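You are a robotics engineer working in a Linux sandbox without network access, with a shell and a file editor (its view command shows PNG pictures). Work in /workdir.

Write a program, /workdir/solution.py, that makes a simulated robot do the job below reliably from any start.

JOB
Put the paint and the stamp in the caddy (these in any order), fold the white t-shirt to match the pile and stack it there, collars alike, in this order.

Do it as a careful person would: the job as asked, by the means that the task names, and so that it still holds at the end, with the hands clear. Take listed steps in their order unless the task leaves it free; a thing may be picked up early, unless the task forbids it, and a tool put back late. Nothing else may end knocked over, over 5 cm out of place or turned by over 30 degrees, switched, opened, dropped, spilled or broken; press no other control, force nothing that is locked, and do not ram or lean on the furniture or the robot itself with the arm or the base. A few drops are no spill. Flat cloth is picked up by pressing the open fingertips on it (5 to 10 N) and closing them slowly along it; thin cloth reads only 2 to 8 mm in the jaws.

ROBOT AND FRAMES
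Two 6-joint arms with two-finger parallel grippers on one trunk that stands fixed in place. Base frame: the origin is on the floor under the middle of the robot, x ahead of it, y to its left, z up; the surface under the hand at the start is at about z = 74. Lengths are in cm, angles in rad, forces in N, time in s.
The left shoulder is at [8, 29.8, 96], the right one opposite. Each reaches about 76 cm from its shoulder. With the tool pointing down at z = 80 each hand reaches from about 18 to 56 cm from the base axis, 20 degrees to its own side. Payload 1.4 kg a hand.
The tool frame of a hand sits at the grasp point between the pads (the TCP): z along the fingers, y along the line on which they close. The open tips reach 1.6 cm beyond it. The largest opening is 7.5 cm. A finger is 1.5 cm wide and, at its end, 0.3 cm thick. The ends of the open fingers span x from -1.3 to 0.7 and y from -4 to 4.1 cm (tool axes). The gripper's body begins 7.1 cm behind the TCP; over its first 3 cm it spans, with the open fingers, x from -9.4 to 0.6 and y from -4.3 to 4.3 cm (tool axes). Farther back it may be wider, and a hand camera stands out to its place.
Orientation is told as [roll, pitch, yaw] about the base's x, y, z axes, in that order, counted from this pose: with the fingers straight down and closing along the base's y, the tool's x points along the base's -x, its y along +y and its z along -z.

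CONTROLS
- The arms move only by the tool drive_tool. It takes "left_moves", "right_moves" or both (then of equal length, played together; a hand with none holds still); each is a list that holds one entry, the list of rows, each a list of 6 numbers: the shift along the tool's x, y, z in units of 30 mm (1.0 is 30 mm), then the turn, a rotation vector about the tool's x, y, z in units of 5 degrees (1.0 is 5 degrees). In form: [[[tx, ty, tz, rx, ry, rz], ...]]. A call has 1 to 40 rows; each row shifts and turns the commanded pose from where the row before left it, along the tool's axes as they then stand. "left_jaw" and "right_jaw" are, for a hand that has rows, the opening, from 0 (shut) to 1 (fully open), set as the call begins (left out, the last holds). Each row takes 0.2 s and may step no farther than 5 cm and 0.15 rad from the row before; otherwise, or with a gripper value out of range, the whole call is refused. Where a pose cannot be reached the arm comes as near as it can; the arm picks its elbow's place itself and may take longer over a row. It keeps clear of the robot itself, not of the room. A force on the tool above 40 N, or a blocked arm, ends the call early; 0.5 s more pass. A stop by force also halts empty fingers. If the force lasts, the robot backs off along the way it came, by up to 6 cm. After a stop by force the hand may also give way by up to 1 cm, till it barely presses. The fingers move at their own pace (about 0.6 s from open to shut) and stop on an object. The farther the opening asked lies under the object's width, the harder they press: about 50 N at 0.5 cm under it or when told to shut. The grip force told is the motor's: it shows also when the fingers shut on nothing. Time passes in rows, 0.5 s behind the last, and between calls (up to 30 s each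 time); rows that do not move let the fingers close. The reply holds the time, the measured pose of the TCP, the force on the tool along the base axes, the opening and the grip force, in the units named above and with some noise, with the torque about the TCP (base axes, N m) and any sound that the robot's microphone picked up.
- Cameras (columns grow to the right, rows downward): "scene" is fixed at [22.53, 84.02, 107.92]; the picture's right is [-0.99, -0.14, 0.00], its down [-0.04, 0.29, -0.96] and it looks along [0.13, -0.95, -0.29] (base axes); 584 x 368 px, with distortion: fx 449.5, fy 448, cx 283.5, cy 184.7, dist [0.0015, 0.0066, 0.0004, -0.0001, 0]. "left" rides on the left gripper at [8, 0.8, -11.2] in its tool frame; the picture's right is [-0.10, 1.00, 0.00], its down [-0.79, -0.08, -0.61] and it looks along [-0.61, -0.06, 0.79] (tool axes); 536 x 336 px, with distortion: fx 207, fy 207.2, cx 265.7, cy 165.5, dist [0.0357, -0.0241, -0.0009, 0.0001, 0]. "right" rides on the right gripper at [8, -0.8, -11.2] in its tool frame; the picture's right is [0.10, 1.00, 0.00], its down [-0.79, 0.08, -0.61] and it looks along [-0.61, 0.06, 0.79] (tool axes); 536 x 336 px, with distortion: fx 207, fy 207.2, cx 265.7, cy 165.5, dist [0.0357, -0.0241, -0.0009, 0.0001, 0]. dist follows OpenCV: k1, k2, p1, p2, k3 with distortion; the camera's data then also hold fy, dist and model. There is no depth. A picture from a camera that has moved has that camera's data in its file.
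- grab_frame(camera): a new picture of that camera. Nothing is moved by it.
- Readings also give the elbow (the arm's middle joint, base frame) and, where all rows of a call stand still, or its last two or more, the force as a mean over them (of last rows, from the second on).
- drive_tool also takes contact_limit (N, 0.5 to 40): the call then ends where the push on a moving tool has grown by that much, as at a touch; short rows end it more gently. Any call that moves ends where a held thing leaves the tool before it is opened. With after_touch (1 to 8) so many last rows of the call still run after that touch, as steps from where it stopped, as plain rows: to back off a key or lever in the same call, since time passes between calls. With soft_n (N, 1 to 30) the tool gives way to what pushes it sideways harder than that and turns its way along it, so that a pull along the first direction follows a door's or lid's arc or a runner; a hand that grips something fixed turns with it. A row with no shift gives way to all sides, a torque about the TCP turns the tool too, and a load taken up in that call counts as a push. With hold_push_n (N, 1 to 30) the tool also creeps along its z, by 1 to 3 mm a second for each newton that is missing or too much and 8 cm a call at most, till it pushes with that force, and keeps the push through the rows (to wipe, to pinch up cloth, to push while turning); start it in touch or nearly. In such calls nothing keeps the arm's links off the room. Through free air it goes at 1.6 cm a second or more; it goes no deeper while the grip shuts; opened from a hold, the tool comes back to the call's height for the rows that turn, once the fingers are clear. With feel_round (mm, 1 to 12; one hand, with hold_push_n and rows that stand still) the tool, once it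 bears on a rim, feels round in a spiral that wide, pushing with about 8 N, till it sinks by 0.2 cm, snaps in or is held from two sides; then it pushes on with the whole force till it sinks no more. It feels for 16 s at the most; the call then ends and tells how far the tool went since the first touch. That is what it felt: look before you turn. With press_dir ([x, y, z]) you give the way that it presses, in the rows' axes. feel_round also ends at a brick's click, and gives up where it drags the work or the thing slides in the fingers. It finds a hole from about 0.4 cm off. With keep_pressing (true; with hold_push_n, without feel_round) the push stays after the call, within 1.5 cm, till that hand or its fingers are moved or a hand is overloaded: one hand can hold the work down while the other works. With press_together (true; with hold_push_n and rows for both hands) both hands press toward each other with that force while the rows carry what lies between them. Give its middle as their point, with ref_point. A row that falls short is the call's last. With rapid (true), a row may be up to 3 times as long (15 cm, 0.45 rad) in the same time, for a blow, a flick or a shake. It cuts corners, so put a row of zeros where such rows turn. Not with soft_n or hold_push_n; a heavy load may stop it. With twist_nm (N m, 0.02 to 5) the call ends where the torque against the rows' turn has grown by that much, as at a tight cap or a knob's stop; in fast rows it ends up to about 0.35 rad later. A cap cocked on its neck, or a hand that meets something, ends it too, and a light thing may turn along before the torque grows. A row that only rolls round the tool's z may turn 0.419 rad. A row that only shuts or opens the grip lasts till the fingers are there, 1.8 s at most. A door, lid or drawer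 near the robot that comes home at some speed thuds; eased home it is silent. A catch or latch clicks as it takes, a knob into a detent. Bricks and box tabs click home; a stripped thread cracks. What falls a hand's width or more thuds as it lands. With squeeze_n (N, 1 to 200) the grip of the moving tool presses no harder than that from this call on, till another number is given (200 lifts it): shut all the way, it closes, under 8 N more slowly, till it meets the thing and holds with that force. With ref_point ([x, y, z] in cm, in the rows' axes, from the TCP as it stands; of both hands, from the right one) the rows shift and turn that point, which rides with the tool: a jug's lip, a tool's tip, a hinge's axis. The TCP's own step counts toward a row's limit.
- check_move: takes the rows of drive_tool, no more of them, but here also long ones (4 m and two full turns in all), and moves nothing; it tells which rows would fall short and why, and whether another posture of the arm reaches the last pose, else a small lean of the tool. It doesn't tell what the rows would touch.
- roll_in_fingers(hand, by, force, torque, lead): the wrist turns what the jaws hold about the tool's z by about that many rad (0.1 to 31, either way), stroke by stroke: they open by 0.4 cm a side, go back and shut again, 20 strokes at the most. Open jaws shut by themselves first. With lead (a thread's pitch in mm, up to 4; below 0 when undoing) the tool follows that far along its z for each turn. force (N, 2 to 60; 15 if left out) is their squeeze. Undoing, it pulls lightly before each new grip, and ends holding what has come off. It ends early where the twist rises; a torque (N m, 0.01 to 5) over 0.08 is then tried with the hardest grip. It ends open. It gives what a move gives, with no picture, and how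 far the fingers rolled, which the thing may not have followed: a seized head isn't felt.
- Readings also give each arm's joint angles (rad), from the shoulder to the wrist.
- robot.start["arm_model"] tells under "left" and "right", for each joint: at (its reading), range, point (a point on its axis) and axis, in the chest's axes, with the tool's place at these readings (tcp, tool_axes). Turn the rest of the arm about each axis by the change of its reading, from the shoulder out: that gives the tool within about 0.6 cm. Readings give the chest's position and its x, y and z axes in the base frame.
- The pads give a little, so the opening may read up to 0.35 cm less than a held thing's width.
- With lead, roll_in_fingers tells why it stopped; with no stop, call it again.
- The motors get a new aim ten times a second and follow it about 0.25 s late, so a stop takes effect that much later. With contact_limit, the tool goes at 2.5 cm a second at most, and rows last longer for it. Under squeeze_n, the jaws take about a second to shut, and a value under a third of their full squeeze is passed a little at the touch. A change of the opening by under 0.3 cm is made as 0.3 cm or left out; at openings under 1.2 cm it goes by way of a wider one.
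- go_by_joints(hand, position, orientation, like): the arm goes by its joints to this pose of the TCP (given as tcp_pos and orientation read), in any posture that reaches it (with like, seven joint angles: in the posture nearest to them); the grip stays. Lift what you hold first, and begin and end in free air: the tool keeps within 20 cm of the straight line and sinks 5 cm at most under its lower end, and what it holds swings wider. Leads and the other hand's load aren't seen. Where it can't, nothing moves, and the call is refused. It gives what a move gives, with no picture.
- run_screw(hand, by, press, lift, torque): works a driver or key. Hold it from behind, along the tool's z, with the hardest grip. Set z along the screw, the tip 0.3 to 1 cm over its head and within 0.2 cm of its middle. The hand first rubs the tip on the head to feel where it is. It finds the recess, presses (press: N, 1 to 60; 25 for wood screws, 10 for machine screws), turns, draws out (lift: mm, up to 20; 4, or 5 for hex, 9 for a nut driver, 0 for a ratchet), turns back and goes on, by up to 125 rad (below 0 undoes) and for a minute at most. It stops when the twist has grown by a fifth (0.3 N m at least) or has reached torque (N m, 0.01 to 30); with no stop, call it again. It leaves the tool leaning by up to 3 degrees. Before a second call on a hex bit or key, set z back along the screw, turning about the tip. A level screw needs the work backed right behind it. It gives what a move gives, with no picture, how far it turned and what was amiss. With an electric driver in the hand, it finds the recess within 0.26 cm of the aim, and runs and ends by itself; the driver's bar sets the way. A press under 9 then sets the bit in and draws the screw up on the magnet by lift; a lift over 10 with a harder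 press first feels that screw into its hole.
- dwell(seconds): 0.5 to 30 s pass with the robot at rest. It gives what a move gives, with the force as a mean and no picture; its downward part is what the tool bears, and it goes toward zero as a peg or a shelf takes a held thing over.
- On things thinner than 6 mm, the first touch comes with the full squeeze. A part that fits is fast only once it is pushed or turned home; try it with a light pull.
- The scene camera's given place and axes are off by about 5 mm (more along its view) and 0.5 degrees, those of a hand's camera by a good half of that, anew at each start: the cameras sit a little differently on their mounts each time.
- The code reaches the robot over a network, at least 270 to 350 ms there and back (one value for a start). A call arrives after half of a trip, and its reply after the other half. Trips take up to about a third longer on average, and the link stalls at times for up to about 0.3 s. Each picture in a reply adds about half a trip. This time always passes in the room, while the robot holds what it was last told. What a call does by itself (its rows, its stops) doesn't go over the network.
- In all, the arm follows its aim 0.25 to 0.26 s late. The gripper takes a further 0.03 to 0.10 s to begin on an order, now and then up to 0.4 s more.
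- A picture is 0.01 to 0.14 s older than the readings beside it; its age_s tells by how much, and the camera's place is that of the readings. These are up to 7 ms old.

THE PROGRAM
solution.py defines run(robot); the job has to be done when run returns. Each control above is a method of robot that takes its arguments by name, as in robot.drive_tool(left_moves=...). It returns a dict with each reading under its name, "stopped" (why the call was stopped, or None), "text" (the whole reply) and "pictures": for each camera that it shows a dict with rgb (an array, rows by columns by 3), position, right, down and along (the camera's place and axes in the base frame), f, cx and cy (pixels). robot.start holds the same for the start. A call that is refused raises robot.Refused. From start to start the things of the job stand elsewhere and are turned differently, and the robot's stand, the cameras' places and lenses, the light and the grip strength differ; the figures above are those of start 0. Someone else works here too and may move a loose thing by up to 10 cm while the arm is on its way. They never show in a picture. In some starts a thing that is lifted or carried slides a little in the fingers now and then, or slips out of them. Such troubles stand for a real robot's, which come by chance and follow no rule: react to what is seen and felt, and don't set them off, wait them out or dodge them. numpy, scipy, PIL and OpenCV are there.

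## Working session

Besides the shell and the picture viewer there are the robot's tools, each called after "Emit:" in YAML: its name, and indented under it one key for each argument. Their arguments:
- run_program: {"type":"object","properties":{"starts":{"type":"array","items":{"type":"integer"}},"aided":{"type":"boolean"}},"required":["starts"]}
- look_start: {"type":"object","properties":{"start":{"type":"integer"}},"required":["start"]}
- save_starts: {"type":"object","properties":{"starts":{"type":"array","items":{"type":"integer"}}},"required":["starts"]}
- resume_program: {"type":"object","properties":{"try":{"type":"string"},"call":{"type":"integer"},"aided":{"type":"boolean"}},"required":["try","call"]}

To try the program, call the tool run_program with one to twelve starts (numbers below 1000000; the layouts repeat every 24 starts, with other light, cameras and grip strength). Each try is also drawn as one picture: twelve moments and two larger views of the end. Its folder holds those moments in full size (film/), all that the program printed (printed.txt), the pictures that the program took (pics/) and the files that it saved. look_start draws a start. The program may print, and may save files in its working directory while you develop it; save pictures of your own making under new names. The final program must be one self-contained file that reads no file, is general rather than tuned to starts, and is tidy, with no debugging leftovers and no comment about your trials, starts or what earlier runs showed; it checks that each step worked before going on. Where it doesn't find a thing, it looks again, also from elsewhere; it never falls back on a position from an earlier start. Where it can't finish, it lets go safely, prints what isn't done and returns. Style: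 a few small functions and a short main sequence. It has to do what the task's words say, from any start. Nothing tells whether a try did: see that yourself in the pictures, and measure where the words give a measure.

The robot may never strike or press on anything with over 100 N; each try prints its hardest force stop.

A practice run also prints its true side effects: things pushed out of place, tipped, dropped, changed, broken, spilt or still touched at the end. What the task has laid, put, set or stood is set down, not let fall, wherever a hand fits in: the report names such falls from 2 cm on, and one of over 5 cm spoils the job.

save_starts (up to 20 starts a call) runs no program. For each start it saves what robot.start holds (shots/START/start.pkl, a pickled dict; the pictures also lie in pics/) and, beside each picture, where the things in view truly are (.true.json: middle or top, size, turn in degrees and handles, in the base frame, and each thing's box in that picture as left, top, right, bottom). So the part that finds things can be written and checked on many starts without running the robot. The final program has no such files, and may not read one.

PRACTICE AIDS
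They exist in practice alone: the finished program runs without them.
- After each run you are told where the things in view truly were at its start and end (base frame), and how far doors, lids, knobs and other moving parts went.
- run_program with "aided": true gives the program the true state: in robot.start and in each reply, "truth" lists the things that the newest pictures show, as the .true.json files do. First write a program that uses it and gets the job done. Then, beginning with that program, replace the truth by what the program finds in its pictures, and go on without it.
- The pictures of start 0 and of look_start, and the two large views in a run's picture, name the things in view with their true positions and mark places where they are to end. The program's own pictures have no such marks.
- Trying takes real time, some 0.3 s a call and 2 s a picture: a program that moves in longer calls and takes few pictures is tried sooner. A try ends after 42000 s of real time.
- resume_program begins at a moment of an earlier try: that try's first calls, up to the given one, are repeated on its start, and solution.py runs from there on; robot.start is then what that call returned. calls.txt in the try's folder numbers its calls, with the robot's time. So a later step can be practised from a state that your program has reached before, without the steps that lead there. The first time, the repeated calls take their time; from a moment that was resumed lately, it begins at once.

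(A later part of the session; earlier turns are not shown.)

```bash
cd /workdir/dev; cat p9_plan.py pa_move.py
```

```text
# ---------------------------------------------------------------- choosing where to work

def off_shelf(xy):
    x, y = xy[..., 0] - 16, abs(xy[..., 1]) - 43.5
    return np.hypot(np.maximum(x, 0), np.maximum(y, 0)) + np.minimum(np.maximum(x, y), 0)


class Space:
    """By how many cm places on the table are free, or within the reach of a hand."""

    def __init__(self, rig, without=(), also=()):
        self.grid, self.inside = rig.table.grid, rig.table.inside
        posts = [p for name, p in rig.obstacles.items() if name not in without] + [thing.posts() for thing in also]
        posts = np.vstack([np.zeros(4)] + posts)
        distance, nearest = cKDTree(posts[:, :2]).query(self.grid.xy)
        self.clear = self.grid.distance(distance - posts[nearest, 2] < 2) + 2
        self.open = np.minimum.reduce([self.inside, self.clear - 1, off_shelf(self.grid.xy) - 2])

    def free(self, xy):
        return self.grid.value(self.open + 30, xy) - 30

    def reach(self, hand, xy, height=0.0, yaw=None):
        """For fingertips at a height; a pinch whose yaw is set can't lean as far outward."""
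        radius, farthest = np.linalg.norm(xy - BASE[hand][:2], axis=-1), np.interp(height, [0, 8, 23, 45, 60], [64, 72, 74, 71, 61])
        if yaw is not None:
            farthest = np.minimum(farthest, 55 + 18 * abs(np.cos(yaw - azimuth(hand, xy))))
        wrist = xy + (BASE[hand][:2] - xy) * (0.5 - 23.5 / np.maximum(radius, 47))[..., None]
        margins = [farthest - radius, radius - 18, 2 * (off_shelf(wrist) - 8)]
        return np.minimum.reduce(margins + [self.grid.value(self.clear, xy) - 5] * (height < 12))

    def both(self, places, height=0.0, yaw=None):
        """For both hands at once, whose arms, seen from above, have to stay apart."""
        left, right = ([BASE[h][:2] + share * (places[h] - BASE[h][:2]) for share in (0.4, 0.6, 0.8, 1)] for h in HANDS)
        return np.min([np.linalg.norm(a - b, axis=-1) - 8 for a in left for b in right]
                      + [20 * (2.0 - abs(bearing_of(places))), (places["left"] - places["right"])[..., 1] + 12]
                      + [self.reach(h, places[h], height, yaw) for h in HANDS], 0)

    def push(self, touches):
        """For either hand that pushes along sites, with its fingers leaning back."""
        xy = touches.origin
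        return np.max([np.minimum(self.reach(h, touches(-3, 0)), 53.5 + 10 * np.cos(touches.angle - azimuth(h, xy))
                                  - np.linalg.norm(xy - BASE[h][:2], axis=-1)) for h in HANDS], 0)

    def ranked(self, margins, angles=np.arange(36) * np.pi / 18, cost=lambda sites: 0, count=1):
        """The sites that leave the widest margins, and how tight each is."""
        x, y, angle = np.meshgrid(np.arange(10, 78, 2.0), np.arange(-74, 62, 2.0), angles)
        sites = Site(np.column_stack([x.ravel(), y.ravel()]), angle.ravel())
        tight = tightness(margins(sites)).sum(0) + cost(sites)
        order = np.argsort(tight)[:count]
        return sites[order], tight[order]

    def best(self, *arguments, **options):
        sites, tight = self.ranked(*arguments, **options)
        return sites[0], tight[0]


def tightness(margins):
    """Near 0 for a wide margin, over 1 for one that is missing."""
    return np.exp(-np.clip(margins, -60, 60) / 2.5)


def route(space, thing, goal):
    """A thing at seven places on its way to a goal; the way keeps clear of everything else, with a bend at the fourth."""
    stops, posts = np.vstack([goal.xy, space.grid.xy[::4, ::4].reshape(-1, 2)]), thing.posts()
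    costs = 0.02 * np.linalg.norm(stops - goal.xy, axis=1)
    for end in (thing.xy, goal.xy):
        places = end + np.linspace(0, 1, 9)[:, None, None] * (stops - end)
        overlap = (posts[:, 2] - space.free(places[..., None, :] + posts[:, :2] - thing.xy)).max(-1)
        costs = costs + np.linalg.norm(stops - end, axis=1) * (1 + 0.5 * np.maximum(overlap, 0).mean(0))
    bend = stops[np.argmin(costs)]
    places = np.vstack([np.linspace(thing.xy, bend, 4), np.linspace(bend, goal.xy, 4)[1:]])
    gone = np.cumsum(np.r_[0, np.linalg.norm(np.diff(places, axis=0), axis=1) + 1e-6])
    return [Thing(thing.kind, [*xy, thing.yaw + s / gone[-1] * wrap(goal.yaw - thing.yaw)]) for xy, s in zip(places, gone)]


TRAIL = 36.0


def trail_site(rig, hand):
    """Where one hand can draw the hanging shirt out along the table, and the other pinch its tail."""
    space, picker = Space(rig), other(hand)
    return space.best(lambda s: [space.reach(hand, s(0, 0), 56), space.reach(hand, s(TRAIL, 0), 20)]
                      + [space.both({hand: s(TRAIL, 0), picker: s(a, 0)}, 20) - 6 for a in (4, 12)]
                      + [space.reach(picker, s(a, 0)) - 3 for a in (2, 12)]
                      + [space.free(s(a, b)) for a, b in ((-3, 0), (10, 10), (10, -10), (TRAIL, 8), (TRAIL, -8))])[0]


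class Drape:
    """A way to lay cloth out behind the line between the hands.

    Its outline is given as (ahead, half width), the next pinches as (ahead, aside) for both hands, all from that line;
    of pinches that are a choice, one will do.  A side is 1 if the left hand is on the left of the way that the hands go, else -1.
    """

    def __init__(self, width, outline, pinches=(), choice=False, yaw=None, path=None, widest=58):
        self.width, self.widest, self.length = width, widest, -outline[0][0]
        self.pinches, self.choice, self.yaw = pinches, choice, yaw
        self.path = path or [(-self.length - 6, self.length + 4), (4 - self.length, self.length - 6), (-5, 3), (0, 1)]
        self.rows = [[(a, b) for b in np.linspace(-1, 1, 7) * np.interp(a, *np.transpose(outline))]
                     for a in np.linspace(-self.length, 3, 6)]

    def covers(self, site):
        return [site(*point) for row in self.rows for point in row]

    def margins(self, space, s, side):
        yaw, start = None if self.yaw is None else s.angle + self.yaw, [(self.path[0][0], b) for b in (-12, -4, 4, 12)]
        pinches = [space.both({h: s(a, side * b) for h, (a, b) in zip(HANDS, pair)}, 0, yaw) for pair in self.pinches]
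        return ([space.both(s.ends(a, side * self.width / 2), height) for a, height in (self.path[0], (0, 0))]
                + [np.min([space.free(s(*point)) for point in row], 0) for row in self.rows + [start]]
                + ([np.max(pinches, 0), np.maximum(np.min(pinches, 0), -3)] if self.choice else pinches))

    def place(self, space, cost=lambda sites, side: 0, sides=(1, -1)):
        """The best site, how tight it is, and the side."""
        return min(((*space.best(lambda s: self.margins(space, s, side), cost=lambda s: cost(s, side)), side) for side in sides),
                   key=lambda option: option[1])


BY_DIAGONAL = Drape(49, [(-31, 13), (-15, 20), (0, 26)], [((0, 25), (-30, -12)), ((-30, 12), (0, -25))])
BY_SLEEVES = Drape(46, [(-34, 16), (-20, 16), (-9, 21), (0, 24)], [((-12, 14), (-12, -14))], yaw=np.pi / 2)
BY_HEM = Drape(29, [(-42, 8), (-36, 23), (-28, 22), (-14, 16), (0, 16)], [((-19, 14), (-19, -14))], yaw=np.pi / 2)
# By a hem corner and the sleeve above it, for each hand that may hold the sleeve.
BY_SIDE = {h: Drape(36, [(-38, 15), (-30, 20), (0, 20)], list(permutations([(0, 17 * k), (-38, 11 * k)])), choice=True)
           for h, k in zip(HANDS, (1, -1))}
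# Slack, so that each hand can reach the corner that the other one held.
TO_SWAP = Drape(37, [(-24, 15), (0, 20)], [((0, -18), (0, 18))], path=[(-20, 38), (-22, 20), (-5, 3), (0, 1)], widest=38)
# A steep landing would tuck the hem under.
BY_MIDDLE = Drape(29, [(-21, 16), (-12, 22), (-3, 20), (0, 17)], path=[(-31.5, 23.5), (-23.5, 18), (-6, 3.5), (0, 1)])

# The last fold: the hands hold the halved shirt along a line beside its middle, and go (outward, height) over the pile.
FOLD_LINE = 7.4
ZIGZAG = [(2.4, 32.3), (-19.1, 9.3), (-11, 7.5), (-4, 3), (0, 1)]


class Stacking:
    """How the shirt gets on the pile: on which side it is held (1: its left), and which hand has the collar end (1: left)."""

    def __init__(self, side, collar):
        self.side, self.collar, self.half = side, collar, -9.0 * side * collar

    def rim(self, pile):
        """The frame, facing outward, of the line on the pile at which the hands end."""
        return Site(pile(-2.0, 6.0 * self.side), pile.angle + self.side * np.pi / 2)

    def line(self, crease):
        """The places of the hands on a shirt that was halved at a site."""
        return {h: crease(-10 - 9 * k * self.collar, -FOLD_LINE * self.side) for h, k in zip(HANDS, (1, -1))}

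    def piles(self, space, home):
        """Places near its home at which both hands get over the pile and can push it back, and how tight they are."""
        def margins(s):
            back = Site(s.origin, np.arctan2(*(home.xy - s.origin).T[::-1]))
            return ([space.both(self.rim(s).ends(a, self.half), PILE.height + z) for a, z in (ZIGZAG[0], ZIGZAG[1], ZIGZAG[-1])]
                    + [space.free(s(a, b)) + 1 for a in (-11, 11) for b in (-9, 9)]
                    + [space.reach("right", s.origin) - 4, off_shelf(s.origin) - 21]
                    + [np.maximum(space.push(Site(back(-10, 0), back.angle)) + 1, 8 - 2 * np.linalg.norm(s.origin - home.xy, axis=1))])

        return space.ranked(margins, [home.yaw], lambda s: 0.1 * np.linalg.norm(s.origin - home.xy, axis=1), 120)

    def creases(self, space, side, angle, pile):
        """The same for halving a shirt whose collar points at an angle, so that the hands can take it on to the pile."""
        def margins(s):
            line, goals = self.line(s), self.rim(pile).ends(0, self.half)
            twists = [easier_yaw(h, line[h], goals[h], s.angle + np.pi / 2, bearing_of(goals) - bearing_of(line))[1] for h in HANDS]
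            return BY_MIDDLE.margins(space, s, side) + [space.both(line, 0, s.angle + np.pi / 2), 10 * (2.3 - np.maximum(*twists))]

        return space.ranked(margins, cost=lambda s: sum(wrap(s.angle + np.pi - a) ** 2 for a in (angle, pile.angle)), count=1500)

    def place(self, rig, side, angle):
        """Choose both, so that the pile doesn't meet the halved shirt on its way; return how tight that is."""
        home = rig.things[PILE]
        piles, for_pile = self.piles(Space(rig, without=["pile"]), home)
        creases, for_shirt = self.creases(Space(rig), -side, angle, piles[0])
        cloth = home.site.local(np.array(BY_MIDDLE.covers(creases)))
        gaps = [np.min([np.maximum(abs(cloth[..., 0] - a) - 11.5, abs(cloth[..., 1] - b) - 9.5) for a, b in (goal, 0.7 * goal)], (0, 1))
                for goal in home.site.local(piles.origin)]
        tight = for_pile[:, None] + for_shirt + 2 * tightness(gaps)
        i, j = np.unravel_index(np.argmin(tight), tight.shape)
        self.pile, self.crease = Thing(PILE, [*piles.origin[i], home.yaw]), creases[j]
        self.dev = np.round([for_pile[i], for_shirt[j], gaps[i][j], i, j], 1) #DEV
        return tight[i, j]


def plan_opening(rig):
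    """Where to lay the shirt by its sleeves, with its collar about as on the pile; how tight that is, and the side."""
    return BY_SLEEVES.place(Space(rig), lambda s, side: wrap(s.angle - rig.things[PILE].yaw) ** 2)


def plan_drape(rig, drape, bearing=None):
    """The same for any drape: the open shirt lies alike by its hem and its sleeves, the rest with little turning of the hands."""
    if drape not in (BY_SLEEVES, BY_HEM):
        return drape.place(Space(rig), lambda s, side: 0 if bearing is None else 0.3 * (bearing_of(s.ends(0, side)) - bearing) ** 2)
    cuffs, tight, side = plan_opening(rig)
    if drape is BY_SLEEVES:
        return cuffs, tight, side
    return drape.place(Space(rig), lambda s, side: wrap(s.angle + np.pi - cuffs.angle) ** 2, [-side])


def plan_stacking(rig, side, angle):
    """The best way to the pile for a shirt that was laid open with a side and its collar at an angle; how tight it is."""
    plans = [Stacking(*signs) for signs in product((1, -1), repeat=2)]
    return min(((plan, plan.place(rig, side, angle)) for plan in plans), key=lambda option: option[1])


def workplace(rig):
    """How tight the whole folding is as things stand, and the places on the table that it takes up."""
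    cuffs, for_opening, side = plan_opening(rig)
    plan, for_stacking = plan_stacking(rig, side, cuffs.angle)
    tight, used = for_opening + for_stacking, BY_SLEEVES.covers(cuffs) + BY_MIDDLE.covers(plan.crease)
    used += [post[:2] for pile in route(Space(rig, without=["pile"]), rig.things[PILE], plan.pile) for post in pile.posts()]
    rig.dev2 = [cuffs, side, plan, for_opening] #DEV
    for drape, weight in ((BY_DIAGONAL, 1), (TO_SWAP, 1), (BY_HEM, 0.5), (BY_SIDE["left"], 0.2), (BY_SIDE["right"], 0.2)):
        site, more, _ = plan_drape(rig, drape)
        tight, used = tight + weight * more, used + drape.covers(site)
        rig.dev2 += [site, more] #DEV
    return tight, used


# ---------------------------------------------------------------- moving the caddy and the pile aside, and back

LOAD = ("caddy", "stamp", "paint")


def parking(rig):
    """A place to which one hand can slide the caddy out of the way of the folding; where it stands, if that is as good."""
    caddy, space = rig.things[CADDY], Space(rig, without=LOAD)
    options = [(workplace(rig)[0] - 1, caddy)]
    with rig.ignoring(*LOAD):
        tight, used = workplace(rig)
    for hand in HANDS:
        site, more = space.best(lambda s: [cKDTree(used).query(s.origin)[0] - 13, space.free(s.origin) - 7, space.reach(hand, s.origin) - 6],
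                                [0.0], lambda s: 0.03 * np.linalg.norm(s.origin - caddy.xy, axis=1))
        goal = Thing(CADDY, [*site.origin, caddy.yaw + azimuth(hand, site.origin) - azimuth(hand, caddy.xy)])
        with rig.minding(rig.heap, 6):
            options.append((tight + more + 200 * max(0.02 - plan_caddy(rig, goal)[0], 0), goal))
    log('parking', [(round(t, 1), c.xy) for t, c in options]) #DEV
    return min(options, key=lambda option: option[0])[1]


def plan_slide(rig, thing, goal, holds, height, width, moving):
    """The room, the hand and the poses of the best way to slide a thing to a goal, by one of some holds (ahead, aside, yaw)."""
    way_there, plans = route(Space(rig, without=moving), thing, goal), []
    for hand, (ahead, aside, yaw), tilt in product(HANDS, holds, np.arange(-0.1, 0.85, 0.1)):
        poses = [tips_at(t.site(ahead, aside), height, attitude(t.yaw + yaw, tilt)) for t in way_there]
        with rig.ignoring(*moving):
            room = min(rig.room(hand, pose, width) for pose in poses[1:] + [(p + 3 * UP, R) for p, R in poses[::6]])
        with rig.ignoring(thing.kind.name):
            room_at_start = rig.room(hand, poses[0], width)
        effort = 0.02 * (abs(tilt - 0.2) + abs(twist_of(hand, poses[3])) + 0.3 * abs(ahead))
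        plans.append((3 * min(room, 0.1) + min(room_at_start, 0.05) - effort, room, hand, poses))
    log('plan_slide', *[(round(p[0], 2), round(p[1], 2), p[2], p[3][0][0], p[3][0][1][:, 2], p[3][3][0], p[3][-1][0]) for p in [max(plans, key=lambda plan: plan[0])]]) #DEV
    return max(plans, key=lambda plan: plan[0])[1:]


def plan_caddy(rig, goal):
    return plan_slide(rig, rig.things[CADDY], goal, list(product((-1.5, 0, 1.5), (-4.15, 4.15), (0, np.pi))), 1.8, 2.6, LOAD)


def slide_caddy(rig, goal):
    """Take the caddy by the middle of a long wall and slide it, till it stands at a goal."""
    for _ in range(5):
        if rig.things[CADDY].near(goal, 2.5, 0.25):
            return
        _, hand, poses = plan_caddy(rig, goal)
        p, R = poses[0]
        above = rig.raised(hand, poses[0], p[2] + 10)
        rig.travel({hand: above, other(hand): parked(other(hand))}, jaws={hand: 2.6})
        rig.settle({hand: above})
        if rig.move({hand: [(p + 3 * UP, R), (p, R)]}, step=1.5):
            rig.grip({hand: 0}, rows=4, squeeze_n=15)
            if holding(rig, hand):
                rig.move({hand: [(q + 0.2 * UP, Q) for q, Q in poses[1:]]}, step=1.5, swing=0.06)
        rig.grip({hand: 2.6}, squeeze_n=200)
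        p, R = rig.pose(hand)
        rig.move({hand: [rig.raised(hand, (p, R), p[2] + rise) for rise in (4, 11)]}, step=2)
        see_caddy(rig, goal)
    if not rig.things[CADDY].near(goal, 4.0, 0.4):
        raise Failed("the caddy could not be moved")


def see_caddy(rig, expected):
    """Find the caddy, whose ends look alike, and what is in it."""
    caddy = locate(rig, CADDY, expected.xy)
    rig.note(Thing(CADDY, [*caddy.xy, expected.yaw + wrap(2 * (caddy.yaw - expected.yaw)) / 2]))
    for kind in (STAMP, PAINT):
        locate(rig, kind, caddy.xy)


def drag_pile(rig, goal):
    """Press on the bare pile ahead of its middle and draw it along, till it lies at a goal; tell whether it does."""
    for _ in range(3):
        pile = rig.things[PILE]
        if pile.near(goal, 3.0, np.pi):
            return True
        toward = unit(route(Space(rig, without=["pile"]), pile, goal)[3].xy - pile.xy)
        lead = pile.site.local(pile.xy + 3.5 * toward) + [0.7, 0]
        beyond = Thing(PILE, [*(goal.xy + 2.2 * unit(goal.xy - pile.xy)), pile.yaw])
        _, hand, poses = plan_slide(rig, pile, beyond, [(*lead, k * np.pi / 6) for k in range(12)], PILE.height, 0.0, ["pile"])
        press_on(rig, {hand: (pile.site(*lead), poses[0][1])}, 0.0)
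        rows = [between(a, b, share) for a, b in zip(poses, poses[1:]) for share in np.linspace(0, 1, 1 + rows_for(a, b, 1.3, 0.1))[1:]]
        rig.drive({hand: [pressed(hand, rig.as_read(hand, pose), 6.0) for pose in rows]}, pressing=True)
        rig.aim[hand] = rig.read(hand)
        let_go(rig, [hand], 0.0)
        see_again(rig, Thing(PILE, [*goal.xy, pile.yaw]))
    return rig.things[PILE].near(goal, 5.0, np.pi)


def see_again(rig, expected):
    """Find the bare pile near where it should have got to; it hasn't turned by as much as an eighth."""
    for twists in ((-0.6, 0.6), (-1.3, 0, 1.3)):
        found = find(look_at(rig, expected.xy, twists), PILE, rig.table, expected)
        log('see_again', found and (found.xy, round(np.degrees(found.yaw)), found.misfit), 'TRUE', [(t['centre'], t['yaw'] + 90) for t in rig.robot.truth or [] if 'yellow' in t['name']]) #DEV
        if found and found.misfit < 0.8:
            break
    else:
        found = locate(rig, PILE)
    rig.note(Thing(PILE, [*found.xy, expected.yaw + wrap(4 * (found.yaw - expected.yaw)) / 4]))


# ---------------------------------------------------------------- pushing the pile back with the shirt on it

# The way that each push goes, counted from the collar; how far it passes beside the middle; its length.
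BEARING, LEVER, STROKE = np.transpose(list(product(np.arange(4) * np.pi / 2, np.linspace(-4, 4, 5), (1.5, 3, 5, 8))))


def pushed(stacks):
    """For each of some stacks and each push: where the fingers touch, facing the way they go, and where the stack gets to."""
    bearing, lever, stroke = (np.tile(values, len(stacks.angle)) for values in (BEARING, LEVER, STROKE))
    before = stacks[np.arange(len(bearing)) // len(BEARING)]
    frames = Site(before.origin, before.angle + bearing)
    return (Site(frames(-10.2 - np.cos(2 * bearing)[:, None], lever[:, None]), frames.angle),
            Site(frames(stroke[:, None], -(0.07 * lever * stroke)[:, None]), before.angle - 0.014 * lever * stroke))


def misplacement(stacks, home):
    """Low while stacks lie as good as at their home, and steep beyond that."""
    off, turned = np.linalg.norm(stacks.origin - home.xy, axis=1), abs(wrap(stacks.angle - home.yaw))
    return 0.1 * off + 0.5 * turned + np.logaddexp(0, (off - 4.2) / 0.5) + np.logaddexp(0, (turned - 0.44) / 0.04)


def rubbing(space, stacks, outline):
    """By how much the outline of the shirt on stacks comes too near to the robot's shelf or to a thing."""
    points = np.array([stacks(*point) for point in outline])
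    return 0.85 * np.maximum(0.8 - np.minimum(off_shelf(points), space.grid.value(space.clear, points) - 2).min(0), 0)


def rate_pushes(space, stacks, home, outline):
    """For each push on a stack, by how much the best series of pushes that begins with it is better than doing nothing."""
    now = misplacement(stacks, home) + rubbing(space, stacks, outline)
    spent, firsts, best = np.zeros(1), None, np.full(len(STROKE), np.inf)
    for _ in range(12):
        touches, stacks = pushed(stacks)
        margins, left = space.push(touches), misplacement(stacks, home)
        spent = np.repeat(spent, len(STROKE)) + 0.2 + 0.005 * left + tightness(margins + 2)
        firsts = np.arange(len(STROKE)) if firsts is None else np.repeat(firsts, len(STROKE))
        order = np.flatnonzero(margins > 0)[np.argsort((spent + left)[margins > 0])]
        cells = np.round(np.column_stack([stacks.origin, 12 * stacks.angle])[order] / 1.2) @ [1e6, 1e3, 1]
        keep = order[np.sort(np.unique(cells, return_index=True)[1])[:600]]
        stacks, firsts = stacks[keep], firsts[keep]
        spent = spent[keep] + rubbing(space, stacks, outline)
        np.minimum.at(best, firsts, spent + left[keep])
    return now - best


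def push_stack(rig, touch, stroke):
    """Push with shut fingertips low on the stack's side, the fingers leaning away from it; false if no hand can."""
    plans = []
    for hand, askew, lean in product(HANDS, np.linspace(-1.6, 1.6, 9), (0.3, 0.15, 0.0)):
        R = attitude(touch.angle + np.pi + askew, lean + 0.3 * abs(np.sin(askew)), touch.angle)
        poses = [tips_at(touch(ahead, 0), 0.8, R) for ahead in (-3.8, -1.2, stroke - 0.3)]
        with rig.ignoring("pile"):
            room = min(rig.room(hand, pose, 0.0) for pose in poses[::2])
        plans.append((20 * min(room, 0.03) + min(room, 0.1) + 0.3 * lean - 0.02 * abs(askew), room, hand, poses))
    _, room, hand, (start, near, end) = max(plans, key=lambda plan: plan[0])
    log('push', round(room, 2), hand, touch.origin, round(np.degrees(touch.angle)), stroke, near[1][:, 2]) #DEV
    if room < 0:
        return False
    rig.travel({hand: rig.raised(hand, start, TABLE + 13), other(hand): parked(other(hand))}, jaws={hand: 0})
    rig.move({hand: [start]}, step=2.5)
    rig.settle({hand: start}, 0.4)
    rig.move({hand: [near, end]}, step=1.3)
    back = end[0] + start[0] - near[0], end[1]
    rig.move({hand: [back, rig.raised(hand, back, TABLE + 13)]})
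    return True


def face_of(views, site, reach):
    """The pattern of colours on top of the stack, in a square round a site."""
    grid = Grid((-reach, -reach), (reach, reach), 0.25)
    grid.xy = site(grid.xy[..., :1], grid.xy[..., 1:])
    hues, seen = from_above(views, grid, PILE.height + 2.8)
    tint, seen = hues[..., :2], np.dstack([seen > 0] * 2).astype(np.float32)
    return seen * (tint - cv2.GaussianBlur(tint * seen, (0, 0), 6) / (cv2.GaussianBlur(seen, (0, 0), 6) + 1e-3))


def follow(rig, face, expected):
    """Find the stack, by the pattern on its top, near the site where it should have got to."""
    for twists in ((-0.6, 0.6), (-1.3, 0, 1.3)):
        views, fits = look_at(rig, expected.origin, twists), []
        for site in [Site(expected.origin, expected.angle + turned) for turned in np.arange(-0.6, 0.61, 0.03)]:
            _, fit, _, index = cv2.minMaxLoc(cv2.matchTemplate(face_of(views, site, 20), face, cv2.TM_CCORR))
            fits.append((fit / (face ** 2).sum(), *site(index[1] / 4 - 12, index[0] / 4 - 12), site.angle))
        log('follow', np.round(max(fits), 2), 'expected', expected.origin, round(expected.angle, 2), 'TRUE', [(t['centre'], t['yaw'] + 90) for t in rig.robot.truth or [] if 'yellow' in t['name']]) #DEV
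        if max(fits)[0] > 0.25:
            return rig.note(Thing(STACK, max(fits)[1:]))
    raise Failed("the stack was not found")


def push_home(rig, sight, home):
    """Push the pile, with the shirt that a sight shows on it, back to where it lay."""
    stack, space = rig.things[PILE], Space(rig, without=["pile"])
    face, outline = face_of(sight.views, stack.site, 8), stack.site.local(sight.outline())
    for _ in range(24):
        stacks = Site([stack.xy], np.array([stack.yaw]))
        (touches, ends), gains = pushed(stacks), rate_pushes(space, stacks, home, outline)
        log('stack', stack.xy - home.xy, round(wrap(stack.yaw - home.yaw), 2), 'rubbing', rubbing(space, stacks, outline), 'gain', gains.max(), LEVER[np.argmax(gains)]) #DEV
        made = next((k for k in np.argsort(-gains)[:12] if gains[k] > 0 and push_stack(rig, touches[k], STROKE[k])), None)
        if made is None:
            break
        stack = follow(rig, face, ends[made])
    return stack.near(home, 4.6, 0.48)
```

```bash
cd /workdir/dev; cat pb_fold.py pc_main.py
```

```text
# ---------------------------------------------------------------- opening the shirt out

PATIENCE = 2400.0


def put_down(rig):
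    """Lay down what cloth the hands hold, let go and take them away."""
    carrying = [h for h in HANDS if holding(rig, h) and tips(rig, h)[2] > 8][:1]
    for hand in sorted(HANDS, key=carrying.count):
        if hand in carrying:
            site = trail_site(rig, hand)
            rig.shirt = site(15, 0)
            with suppress(Missed):
                sweep(rig, {hand: [(*site(4, 0), 48), (*site(26, 0), 3)]})
        let_go(rig, [hand])
        rig.travel({hand: parked(hand)})


@contextmanager
def recovering(rig):
    """If something is missed, put the shirt down and go on."""
    try:
        yield
    except Missed as trouble: #DEV
        log('MISSED', trouble); put_down(rig) #DEV
    except Missed:
        put_down(rig)


def take_corner(rig, sight, attempt):
    """Pinch a corner of the shirt that sticks out and is easy to reach; return the hand that has it."""
    plans = []
    for xy, yaw in (sight.corner(way(attempt + k * 2 * np.pi / 5), 2.6) for k in range(5)):
        spots, room = max((plan_corners(rig, {h: (xy, yaw)}) for h in HANDS), key=lambda plan: plan[1])
        plans.append((5 * min(room, 0.08) + sight.sharpness(xy), spots))
    spots = sorted(plans, key=lambda plan: plan[0])[-1 - attempt % 2][1]
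    pinch(rig, spots)
    return next(iter(spots))


def find_tail(rig, hand, site):
    """Where to pinch the end of the shirt that a hand has drawn out from a site; None if it doesn't lie clear of that hand."""
    picker, views, near = other(hand), [], site(8, 0)
    for _ in range(3):
        poses = [pose for twist in (0, 0.6, -0.6, 1.2, -1.2) if (pose := vantage(rig, picker, near, twist=twist))]
        if not poses:
            return None
        rig.travel({picker: max(poses, key=lambda pose: min(6, apart({picker: pose, hand: rig.pose(hand)})))})
        views.append(rig.look(picker))
        sight, before = Sight(rig, views, near), near
        if not sight.area:
            return None
        near, yaw = sight.corner(-site.ahead)
        if (tips(rig, hand)[:2] - near) @ site.ahead < 11:
            return None
        if np.linalg.norm(near - before) < 7:
            break
    return near, yaw


def take_tail(rig, hand):
    """Lift the shirt by one hand and draw it out; the other hand pinches what hung lowest.  Returns how far apart they hold it."""
    site, picker = trail_site(rig, hand), other(hand)
    rig.shirt = site(8, 0)
    for top, run in ((57, TRAIL), (37, 32)):
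        rig.travel({picker: parked(picker)}, jaws={picker: 7.5})
        sweep(rig, {hand: [(*(tips(rig, hand)[:2] + site.origin) / 2, top - 12), (*site.origin, top)]},
              {hand: azimuth(hand, site.origin)}, hold=2)
        sweep(rig, {hand: [(*site(8, 0), top - 7), (*site(run, 0), top - run)]})
        tail = find_tail(rig, hand, site)
        if tail:
            length = np.linalg.norm(tail[0] - tips(rig, hand)[:2]) + tips(rig, hand)[2]
            log('LENGTH', length, top) #DEV
            pinch(rig, plan_corners(rig, {picker: tail})[0])
            return length
    raise Missed("the shirt's tail was not found")


def spread(rig, drape, site, side):
    """Hang the shirt between the hands, widen them till it is taut, and lay it out at a site."""
    log('spread', site.origin, round(site.angle, 2), side) #DEV
    rig.shirt = site(-drape.length / 2, 0)
    yaws = {h: easier_yaw(h, xy, xy, heading(unit(xy - site.origin) + site.ahead), 0)[0] for h, xy in site.ends(0, 20 * side).items()}
    for width in np.arange(np.clip(span(rig), min(drape.width - 6, 30), drape.width - 2), drape.widest, 3.5):
        lay(rig, site, side * width / 2, drape.path[:1], yaws, within=9)
        log('gap', width, span(rig)) #DEV
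        if width - span(rig) > 2.6:
            break
    lay(rig, site, side * (span(rig) + 0.5) / 2, drape.path[1:], yaws)
    let_go(rig, HANDS)


def lay_by_diagonal(rig, sight, attempt):
    """From any heap to a shirt that lies folded once: what hangs lowest, twice over, are a sleeve and the far hem corner."""
    hand = take_corner(rig, sight, attempt)
    for enough in (47, 45.5, 45.5, 0):
        if take_tail(rig, hand) > enough:
            break
        let_go(rig, [hand])
        hand = other(hand)
    site, _, side = plan_drape(rig, BY_DIAGONAL, bearing_of({h: tips(rig, h) for h in HANDS}))
    spread(rig, BY_DIAGONAL, site, side)


def flopped(sight, body):
    """Whether the collar has flopped over or under, as it does when the shirt hangs by its sleeves; it may hide the print."""
    emblem = sight.emblem()
    return sight.extent(body, 0)[1] < (35 if emblem is None else max(35, body.local(emblem)[0] + 10.8))


def handholds(sight, side, cuffs, last):
    """Corners for both hands, and a drape, by which the shirt gets nearer to lying open and face up; the best first.

    Where that is known, cuffs tell each hand the direction in which its sleeve sticks out.
    """
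    def both_ways(corners, drapes=(BY_SLEEVES, TO_SWAP)):
        return list(zip((dict(zip(HANDS, corners)), dict(zip(HANDS, corners[::-1]))), drapes))

    (body, flaw), loose, shows = body_of(sight), loose_corners(sight), sight.emblem() is not None
    holds = both_ways([sight.corner(cuffs[h]) for h in HANDS]) if cuffs else []
    if flaw < 1.5 or (body and sight.area > 1150):
        facing = side if shows or flopped(sight, body) else -side
        sleeves, hem = ([sight.corner(unit(k * body.aside + lead * body.ahead)) for k in (facing, -facing)] for lead in (0.2, -1))
        by_sleeves, by_hem = both_ways(sleeves), both_ways(hem, (BY_HEM, BY_HEM))
        hem_first = last is not BY_HEM and (flopped(sight, body) or (shows and last is BY_SLEEVES))
        return holds + (by_hem + by_sleeves if hem_first else by_sleeves + by_hem)
    if cuffs or not loose:
        return holds
    if np.linalg.norm(loose[0][0] - loose[1][0]) >= 34:
        return both_ways(loose[:2][::(side if shows else -side) * loose[2]])
    return sorted(both_ways(loose[:2], BY_SIDE.values()), key=lambda hold: -hold[0]["left"][0][1])


def lay_by_corners(rig, holds):
    """Lay the shirt out by the first of some handholds that the hands can reach; return its drape, or None."""
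    for corners, drape in holds:
        spots, room = plan_corners(rig, corners)
        log('   hold', [k for k, v in globals().items() if v is drape], corners['left'][0], corners['right'][0], round(room, 2)) #DEV
        if room > -0.02 and corners["left"][0][1] > corners["right"][0][1] - 14:
            site, _, side = plan_drape(rig, drape, bearing_of({h: xy for h, (xy, yaw) in corners.items()}))
            log('   tight', round(_, 1)) #DEV
            pinch(rig, spots)
            rig.cuffs = None
            spread(rig, drape, site, side)
            if drape is TO_SWAP:
                rig.cuffs = {h: unit(xy - site.origin) for h, xy in site.ends(0.4, -side).items()}
            return drape
    return None


def waist_of(sight):
    """The frame of the line on which to halve a shirt that lies open with its face up; None if it doesn't."""
    (body, flaw), emblem = body_of(sight), sight.emblem()
    if flaw >= 1 or emblem is None or flopped(sight, body):
        return None
    # The hem may be turned over, so the collar and the print count.
    return Site(body((sight.extent(body, 0)[1] + body.local(emblem)[0]) / 2 - 14.9, 0), body.angle)


def open_out(rig, side):
    """Handle the shirt till it lies ready for halving; return its sight and its waist."""
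    drape, in_a_row = None, 0
    for attempt in range(18):
        sight = find_shirt(rig)
        waist = waist_of(sight)
        log('LIE', attempt, 'area', sight.area, 'face', sight.emblem() is not None, 'flaw', round(body_of(sight)[1], 2), 'cuffs', bool(rig.cuffs), 'waist', waist and (waist.origin, round(waist.angle, 2), Space(rig).both(waist.ends(0, 14 * side), 0, waist.angle + np.pi / 2))); draw(rig, sight, f'o{rig.robot.n}', [c for hold in handholds(sight, side, rig.cuffs, drape)[:1] for c in hold[0].values()]) #DEV
        if waist and Space(rig).both(waist.ends(0, 14 * side), 0, waist.angle + np.pi / 2) > -3:
            return sight, waist
        in_time(rig) #DEV
        if rig.now["t"] > PATIENCE:
            break
        holds = handholds(sight, side, rig.cuffs, drape) if in_a_row < 7 else []
        drape, in_a_row = None, in_a_row + 1
        with recovering(rig):
            drape = lay_by_corners(rig, holds)
            if not drape:
                rig.cuffs, in_a_row = None, 0
                lay_by_diagonal(rig, sight, attempt)
    raise Failed("the shirt could not be opened out")


# ---------------------------------------------------------------- folding and stacking

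def lift_line(rig, places, pull, path, **options):
    """Raise the pinched line, pulled a little taut, along a path of (shift, height); return half its length."""
    middle = (places["left"] + places["right"]) / 2
    sweep(rig, {h: [(*(xy + pull * unit(xy - middle) + shift), height) for shift, height in path] for h, xy in places.items()},
          pressing=True, **options)
    return np.linalg.norm(places["left"] - middle) + pull


def fold_in_half(rig, sight, waist, side):
    """Pinch a ridge across the open shirt and lay it down with the chest on top; return the plan for the rest."""
    across, plan = Site(waist.origin, waist.angle + np.pi / 2), plan_stacking(rig, side, waist.angle)[0]
    low, high = sight.extent(across, 1.5)
    ends, goals = dict(zip(HANDS, [across(high - 1.3, 0), across(low + 1.3, 0)][::side])), plan.crease.ends(0, -14 * side)
    log('PLAN side', side, 'held', plan.side, 'collar', plan.collar, 'pile', plan.pile.xy, 'crease', plan.crease.origin, plan.crease.angle, plan.dev) #DEV
    pinch(rig, plan_line(rig, ends, goals, across.angle)[0], 3.6)
    half = -side * lift_line(rig, ends, 0.6, [(0, 13), (0, 25)], lean=0.1)
    rig.shirt = plan.crease(-11, 0)
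    lay(rig, plan.crease, half, BY_MIDDLE.path[:1], lean=0.1, hold=3)
    lay(rig, plan.crease, half, BY_MIDDLE.path[1:], lean=0.1, step=2.5)
    let_go(rig, HANDS, 2.4)
    rig.cuffs = {h: unit(xy - plan.crease(2, 0)) for h, xy in goals.items()}
    return plan


def fold_line(sight, plan, leeway):
    """The places at which the hands take the halved shirt for the last fold; None if its halves don't lie on each other."""
    site, asides, aside, emblem = plan.crease, np.arange(-11, 12, 2.0), -FOLD_LINE * plan.side, sight.emblem()
    if emblem is None:
        log('HALVED', site.origin, site.angle, 'no print') #DEV
        return None
    for _ in range(3):
        slope, offset = np.polyfit(asides, [sight.extent(site, b)[1] for b in asides], 1)
        site = Site(site(offset, 0), site.angle - np.arctan(slope))
        site = Site(site(0, site.local(emblem)[1]), site.angle)
    chest, depths = -site.local(emblem)[0], np.array([-sight.extent(site, b * plan.side)[0] for b in (-7.2, 7.2, -12.4, 12.4)])
    sleeves, middle = np.abs(sight.sides(site, range(-17, -2))).max(0), sight.sides(site, [-1]).mean()
    flaws = [abs(chest - 8.7) / 1.3, (depths.max() - chest - 13.3) / 1.6, (chest + 13.3 - depths[:2].min()) / 1.7, abs(middle) / 1.7,
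             (19.5 - sleeves.min()) / 2]
    log('HALVED', site.origin, site.angle, 'depths', np.array(depths), 'sleeves', sleeves, 'middle', round(middle, 1), 'print', site.local(emblem), 'flaws', np.array(flaws), 'area', sight.area) #DEV
    if max(flaws) > leeway:
        return None
    # Both halves have to be in the pinch; the longer the chest's half, the shorter the hem's, which is hidden.
    depth = min(18.9 - abs(chest - 7.5), depths[2] - 1.2)
    return dict(zip(HANDS, [site(-depth, aside), site(sight.extent(site, aside)[1] - 1.2, aside)][::plan.collar]))


def halve(rig):
    """Open the shirt out and halve it till that has gone well; return its sight, the plan and the places for the last fold."""
    side = plan_opening(rig)[2]
    for attempt in range(6):
        with recovering(rig):
            plan = fold_in_half(rig, *open_out(rig, side), side)
            sight = see_shirt(rig, rig.shirt, 1.0)
            places = fold_line(sight, plan, 1 + 0.2 * attempt)
            draw(rig, sight, f'h{rig.robot.n}') #DEV
            if places:
                return sight, plan, places
    raise Failed("the shirt could not be folded in half")


def plan_last_fold(rig, places, goals):
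    """Pinches that lean as the hands will have to at their goals on the pile: turning a pinch would shift the fold."""
    ends, first = {h: np.r_[xy, PILE.height + 1] for h, xy in goals.items()}, plan_line(rig, places, goals, bearing_of(places))[0]
    with rig.ignoring("pile"):
        poses = choose(rig, {h: kept_options(h, ends, grips_of(first)) for h in HANDS}, 2.0)[0]
    tilts = [min(np.arctan2(-poses[h][1][2, 0], -poses[h][1][2, 2]), 0.72) for h in HANDS]
    return plan_line(rig, places, goals, bearing_of(places), tilts)[0]


def fold_onto_pile(rig, plan, places):
    """Lift the halved shirt along a line beside its middle, and lay it on the pile so that both sides go under."""
    rim, outward = plan.rim(rig.things[PILE].site), way(bearing_of(places)) * np.sign(plan.half)
    spots = plan_last_fold(rig, places, rim.ends(0, plan.half))
    log('fold pinch') #DEV
    pinch(rig, spots, 5.4)
    grips, path = grips_of(spots), np.array(ZIGZAG) + [0, PILE.height]
    half = np.sign(plan.half) * lift_line(rig, places, 0.3, [(-6 * outward, 16), (0, 31), (0, 37)], grips=grips)
    rig.shirt = rig.things[PILE].xy
    lay(rig, rim, half, path[:1], grips=grips, hold=5)
    film(rig) #DEV
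    lay(rig, rim, half, path[1:2], grips=grips, step=3)
    with rig.ignoring("pile"):
        lay(rig, rim, half, path[2:], grips=grips, step=2.5)
        lags = {h: rim.local(tips(rig, h)[:2])[0] * rim.ahead for h in HANDS}
        sweep(rig, {h: [(*(xy - lags[h]), path[-1, 1])] for h, xy in rim.ends(0, half).items()}, grips=grips, pressing=True)
    log('   END', *[np.r_[rim.local(tips(rig, h)[:2]), tips(rig, h)[2], (rig.pose(h)[1][:2, 2] @ np.array([rim.ahead, rim.aside]).T), spots[h][1][:2, 2] @ outward] for h in HANDS], 'lags', *lags.values(), 'gap', apart({h: rig.pose(h) for h in HANDS}, 1)) #DEV
    let_go(rig, HANDS, 2.6)


def edges_of(sight, site):
    """From where to where ahead a packet reaches, and by how much anything sticks out beyond that."""
    edges = np.median([sight.extent(site, b) for b in range(-6, 7, 2)], 0)
    return edges, np.abs(np.percentile(site.local(sight.cells)[:, 0], (0.2, 99.8)) - edges).max()


def lies_neatly(rig):
    """Whether the shirt covers the pile evenly, in its size and with its print showing in the middle."""
    pile = rig.things[PILE].site
    sight = see_shirt(rig, pile.origin, PILE.height + 2)
    low = Sight(rig, sight.views, pile.origin, PILE.height + 0.5)
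    if min(sight.area, low.area) < 250 or sight.emblem() is None:
        log('PACKET no print', sight.area); draw(rig, sight, f'k{rig.robot.n}') #DEV
        return False
    edges, beyond = zip(edges_of(low, pile), edges_of(sight, Site(pile.origin, pile.angle + np.pi / 2)))
    emblem, size = pile.local(sight.emblem()) - np.mean(edges, 1), np.array([[22.3], [18.7]])
    log('PACKET', np.ravel(edges), 'size', np.diff(edges).ravel(), 'out', np.array(beyond), 'print', emblem, 'area', sight.area, 'pile', pile.origin, pile.angle); draw(rig, sight, f'k{rig.robot.n}'); film(rig) #DEV
    return (np.abs(np.diff(edges) - size).max() < 2.4 and np.abs(np.abs(edges) - size / 2).max() < 2.4 and max(beyond) < 1.6
            and abs(emblem[1]) < 2.3 and emblem[0] < 0.5)


def covering(rig, sight):
    """A place for each square cm of the pile that the shirt covers."""
    return np.array([xy for xy in sight.cells[::16] if ground(rig, xy)])


def clear_pile(rig, home):
    """Take the shirt off the pile if it lies there, and draw the pile out of the way again."""
    for _ in range(4):
        covered = covering(rig, see_shirt(rig, rig.things[PILE].xy, PILE.height + 1))
        if len(covered) < 8:
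            break
        middle = covered[np.argmin(np.linalg.norm(covered - covered.mean(0), axis=1))]
        spots = max((plan_corners(rig, {h: (middle, azimuth(h, middle))}) for h in HANDS), key=lambda plan: plan[1])[0]
        with suppress(Missed):
            pinch(rig, spots, 5.0)
            sweep(rig, {h: [(*middle, 45)] for h in spots})
        put_down(rig)
    see_again(rig, rig.things[PILE])
    drag_pile(rig, home)


def fold_and_stack(rig, home):
    """Fold the shirt onto the pile, which is drawn within the reach of both hands for it."""
    for attempt in range(5):
        if attempt:
            in_time(rig, 2500) #DEV
            clear_pile(rig, home)
        sight, plan, places = halve(rig)
        with recovering(rig):
            see_again(rig, rig.things[PILE])
            with rig.minding(sight.cells[::80], 3):
                drag_pile(rig, plan.pile)
            rig.cuffs = None
            fold_onto_pile(rig, plan, places)
            if lies_neatly(rig):
                return
        if rig.now["t"] > PATIENCE - 500:
            break
    raise Failed("the shirt is not folded neatly on the pile")


# ---------------------------------------------------------------- the job

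def put_away(rig):
    with rig.minding(rig.heap, 6):
        stow(rig)


def make_room(rig):
    goal = parking(rig)
    with rig.minding(rig.heap, 6):
        slide_caddy(rig, goal)


def return_pile(rig, home):
    sight = see_shirt(rig, rig.things[PILE].xy, PILE.height + 2)
    if not (push_home(rig, sight, home) if len(covering(rig, sight)) > 100 else drag_pile(rig, home)):
        raise Failed("the pile is not back in its place")


def return_caddy(rig, home):
    see_caddy(rig, rig.things[CADDY])
    slide_caddy(rig, home)
    stow(rig)


def done(rig, step, *arguments):
    """Take a step; if it can't be done, say so and let go safely."""
    try:
        step(rig, *arguments)
        return True
    except (Failed, Missed, rig.robot.Refused) as trouble:
        print(f"Not done ({step.__name__}): {trouble}")
        put_down(rig)
        return False


def run(robot):
    robot = Spy(robot) #DEV
    rig = Rig(robot)
    robot.rig = rig #DEV
    if done(rig, take_stock) and done(rig, put_away):
        pile, caddy = rig.things[PILE], rig.things[CADDY]
        rig.homes = pile, caddy; save('stowed', (rig, [], None)) #DEV
        done(rig, make_room)
        done(rig, fold_and_stack, pile)
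        done(rig, return_pile, pile)
        done(rig, return_caddy, caddy)
    else:
        print("Not done: the shirt is not folded")
    rig.travel({h: parked(h) for h in HANDS}, jaws={h: 7.5 for h in HANDS})
```

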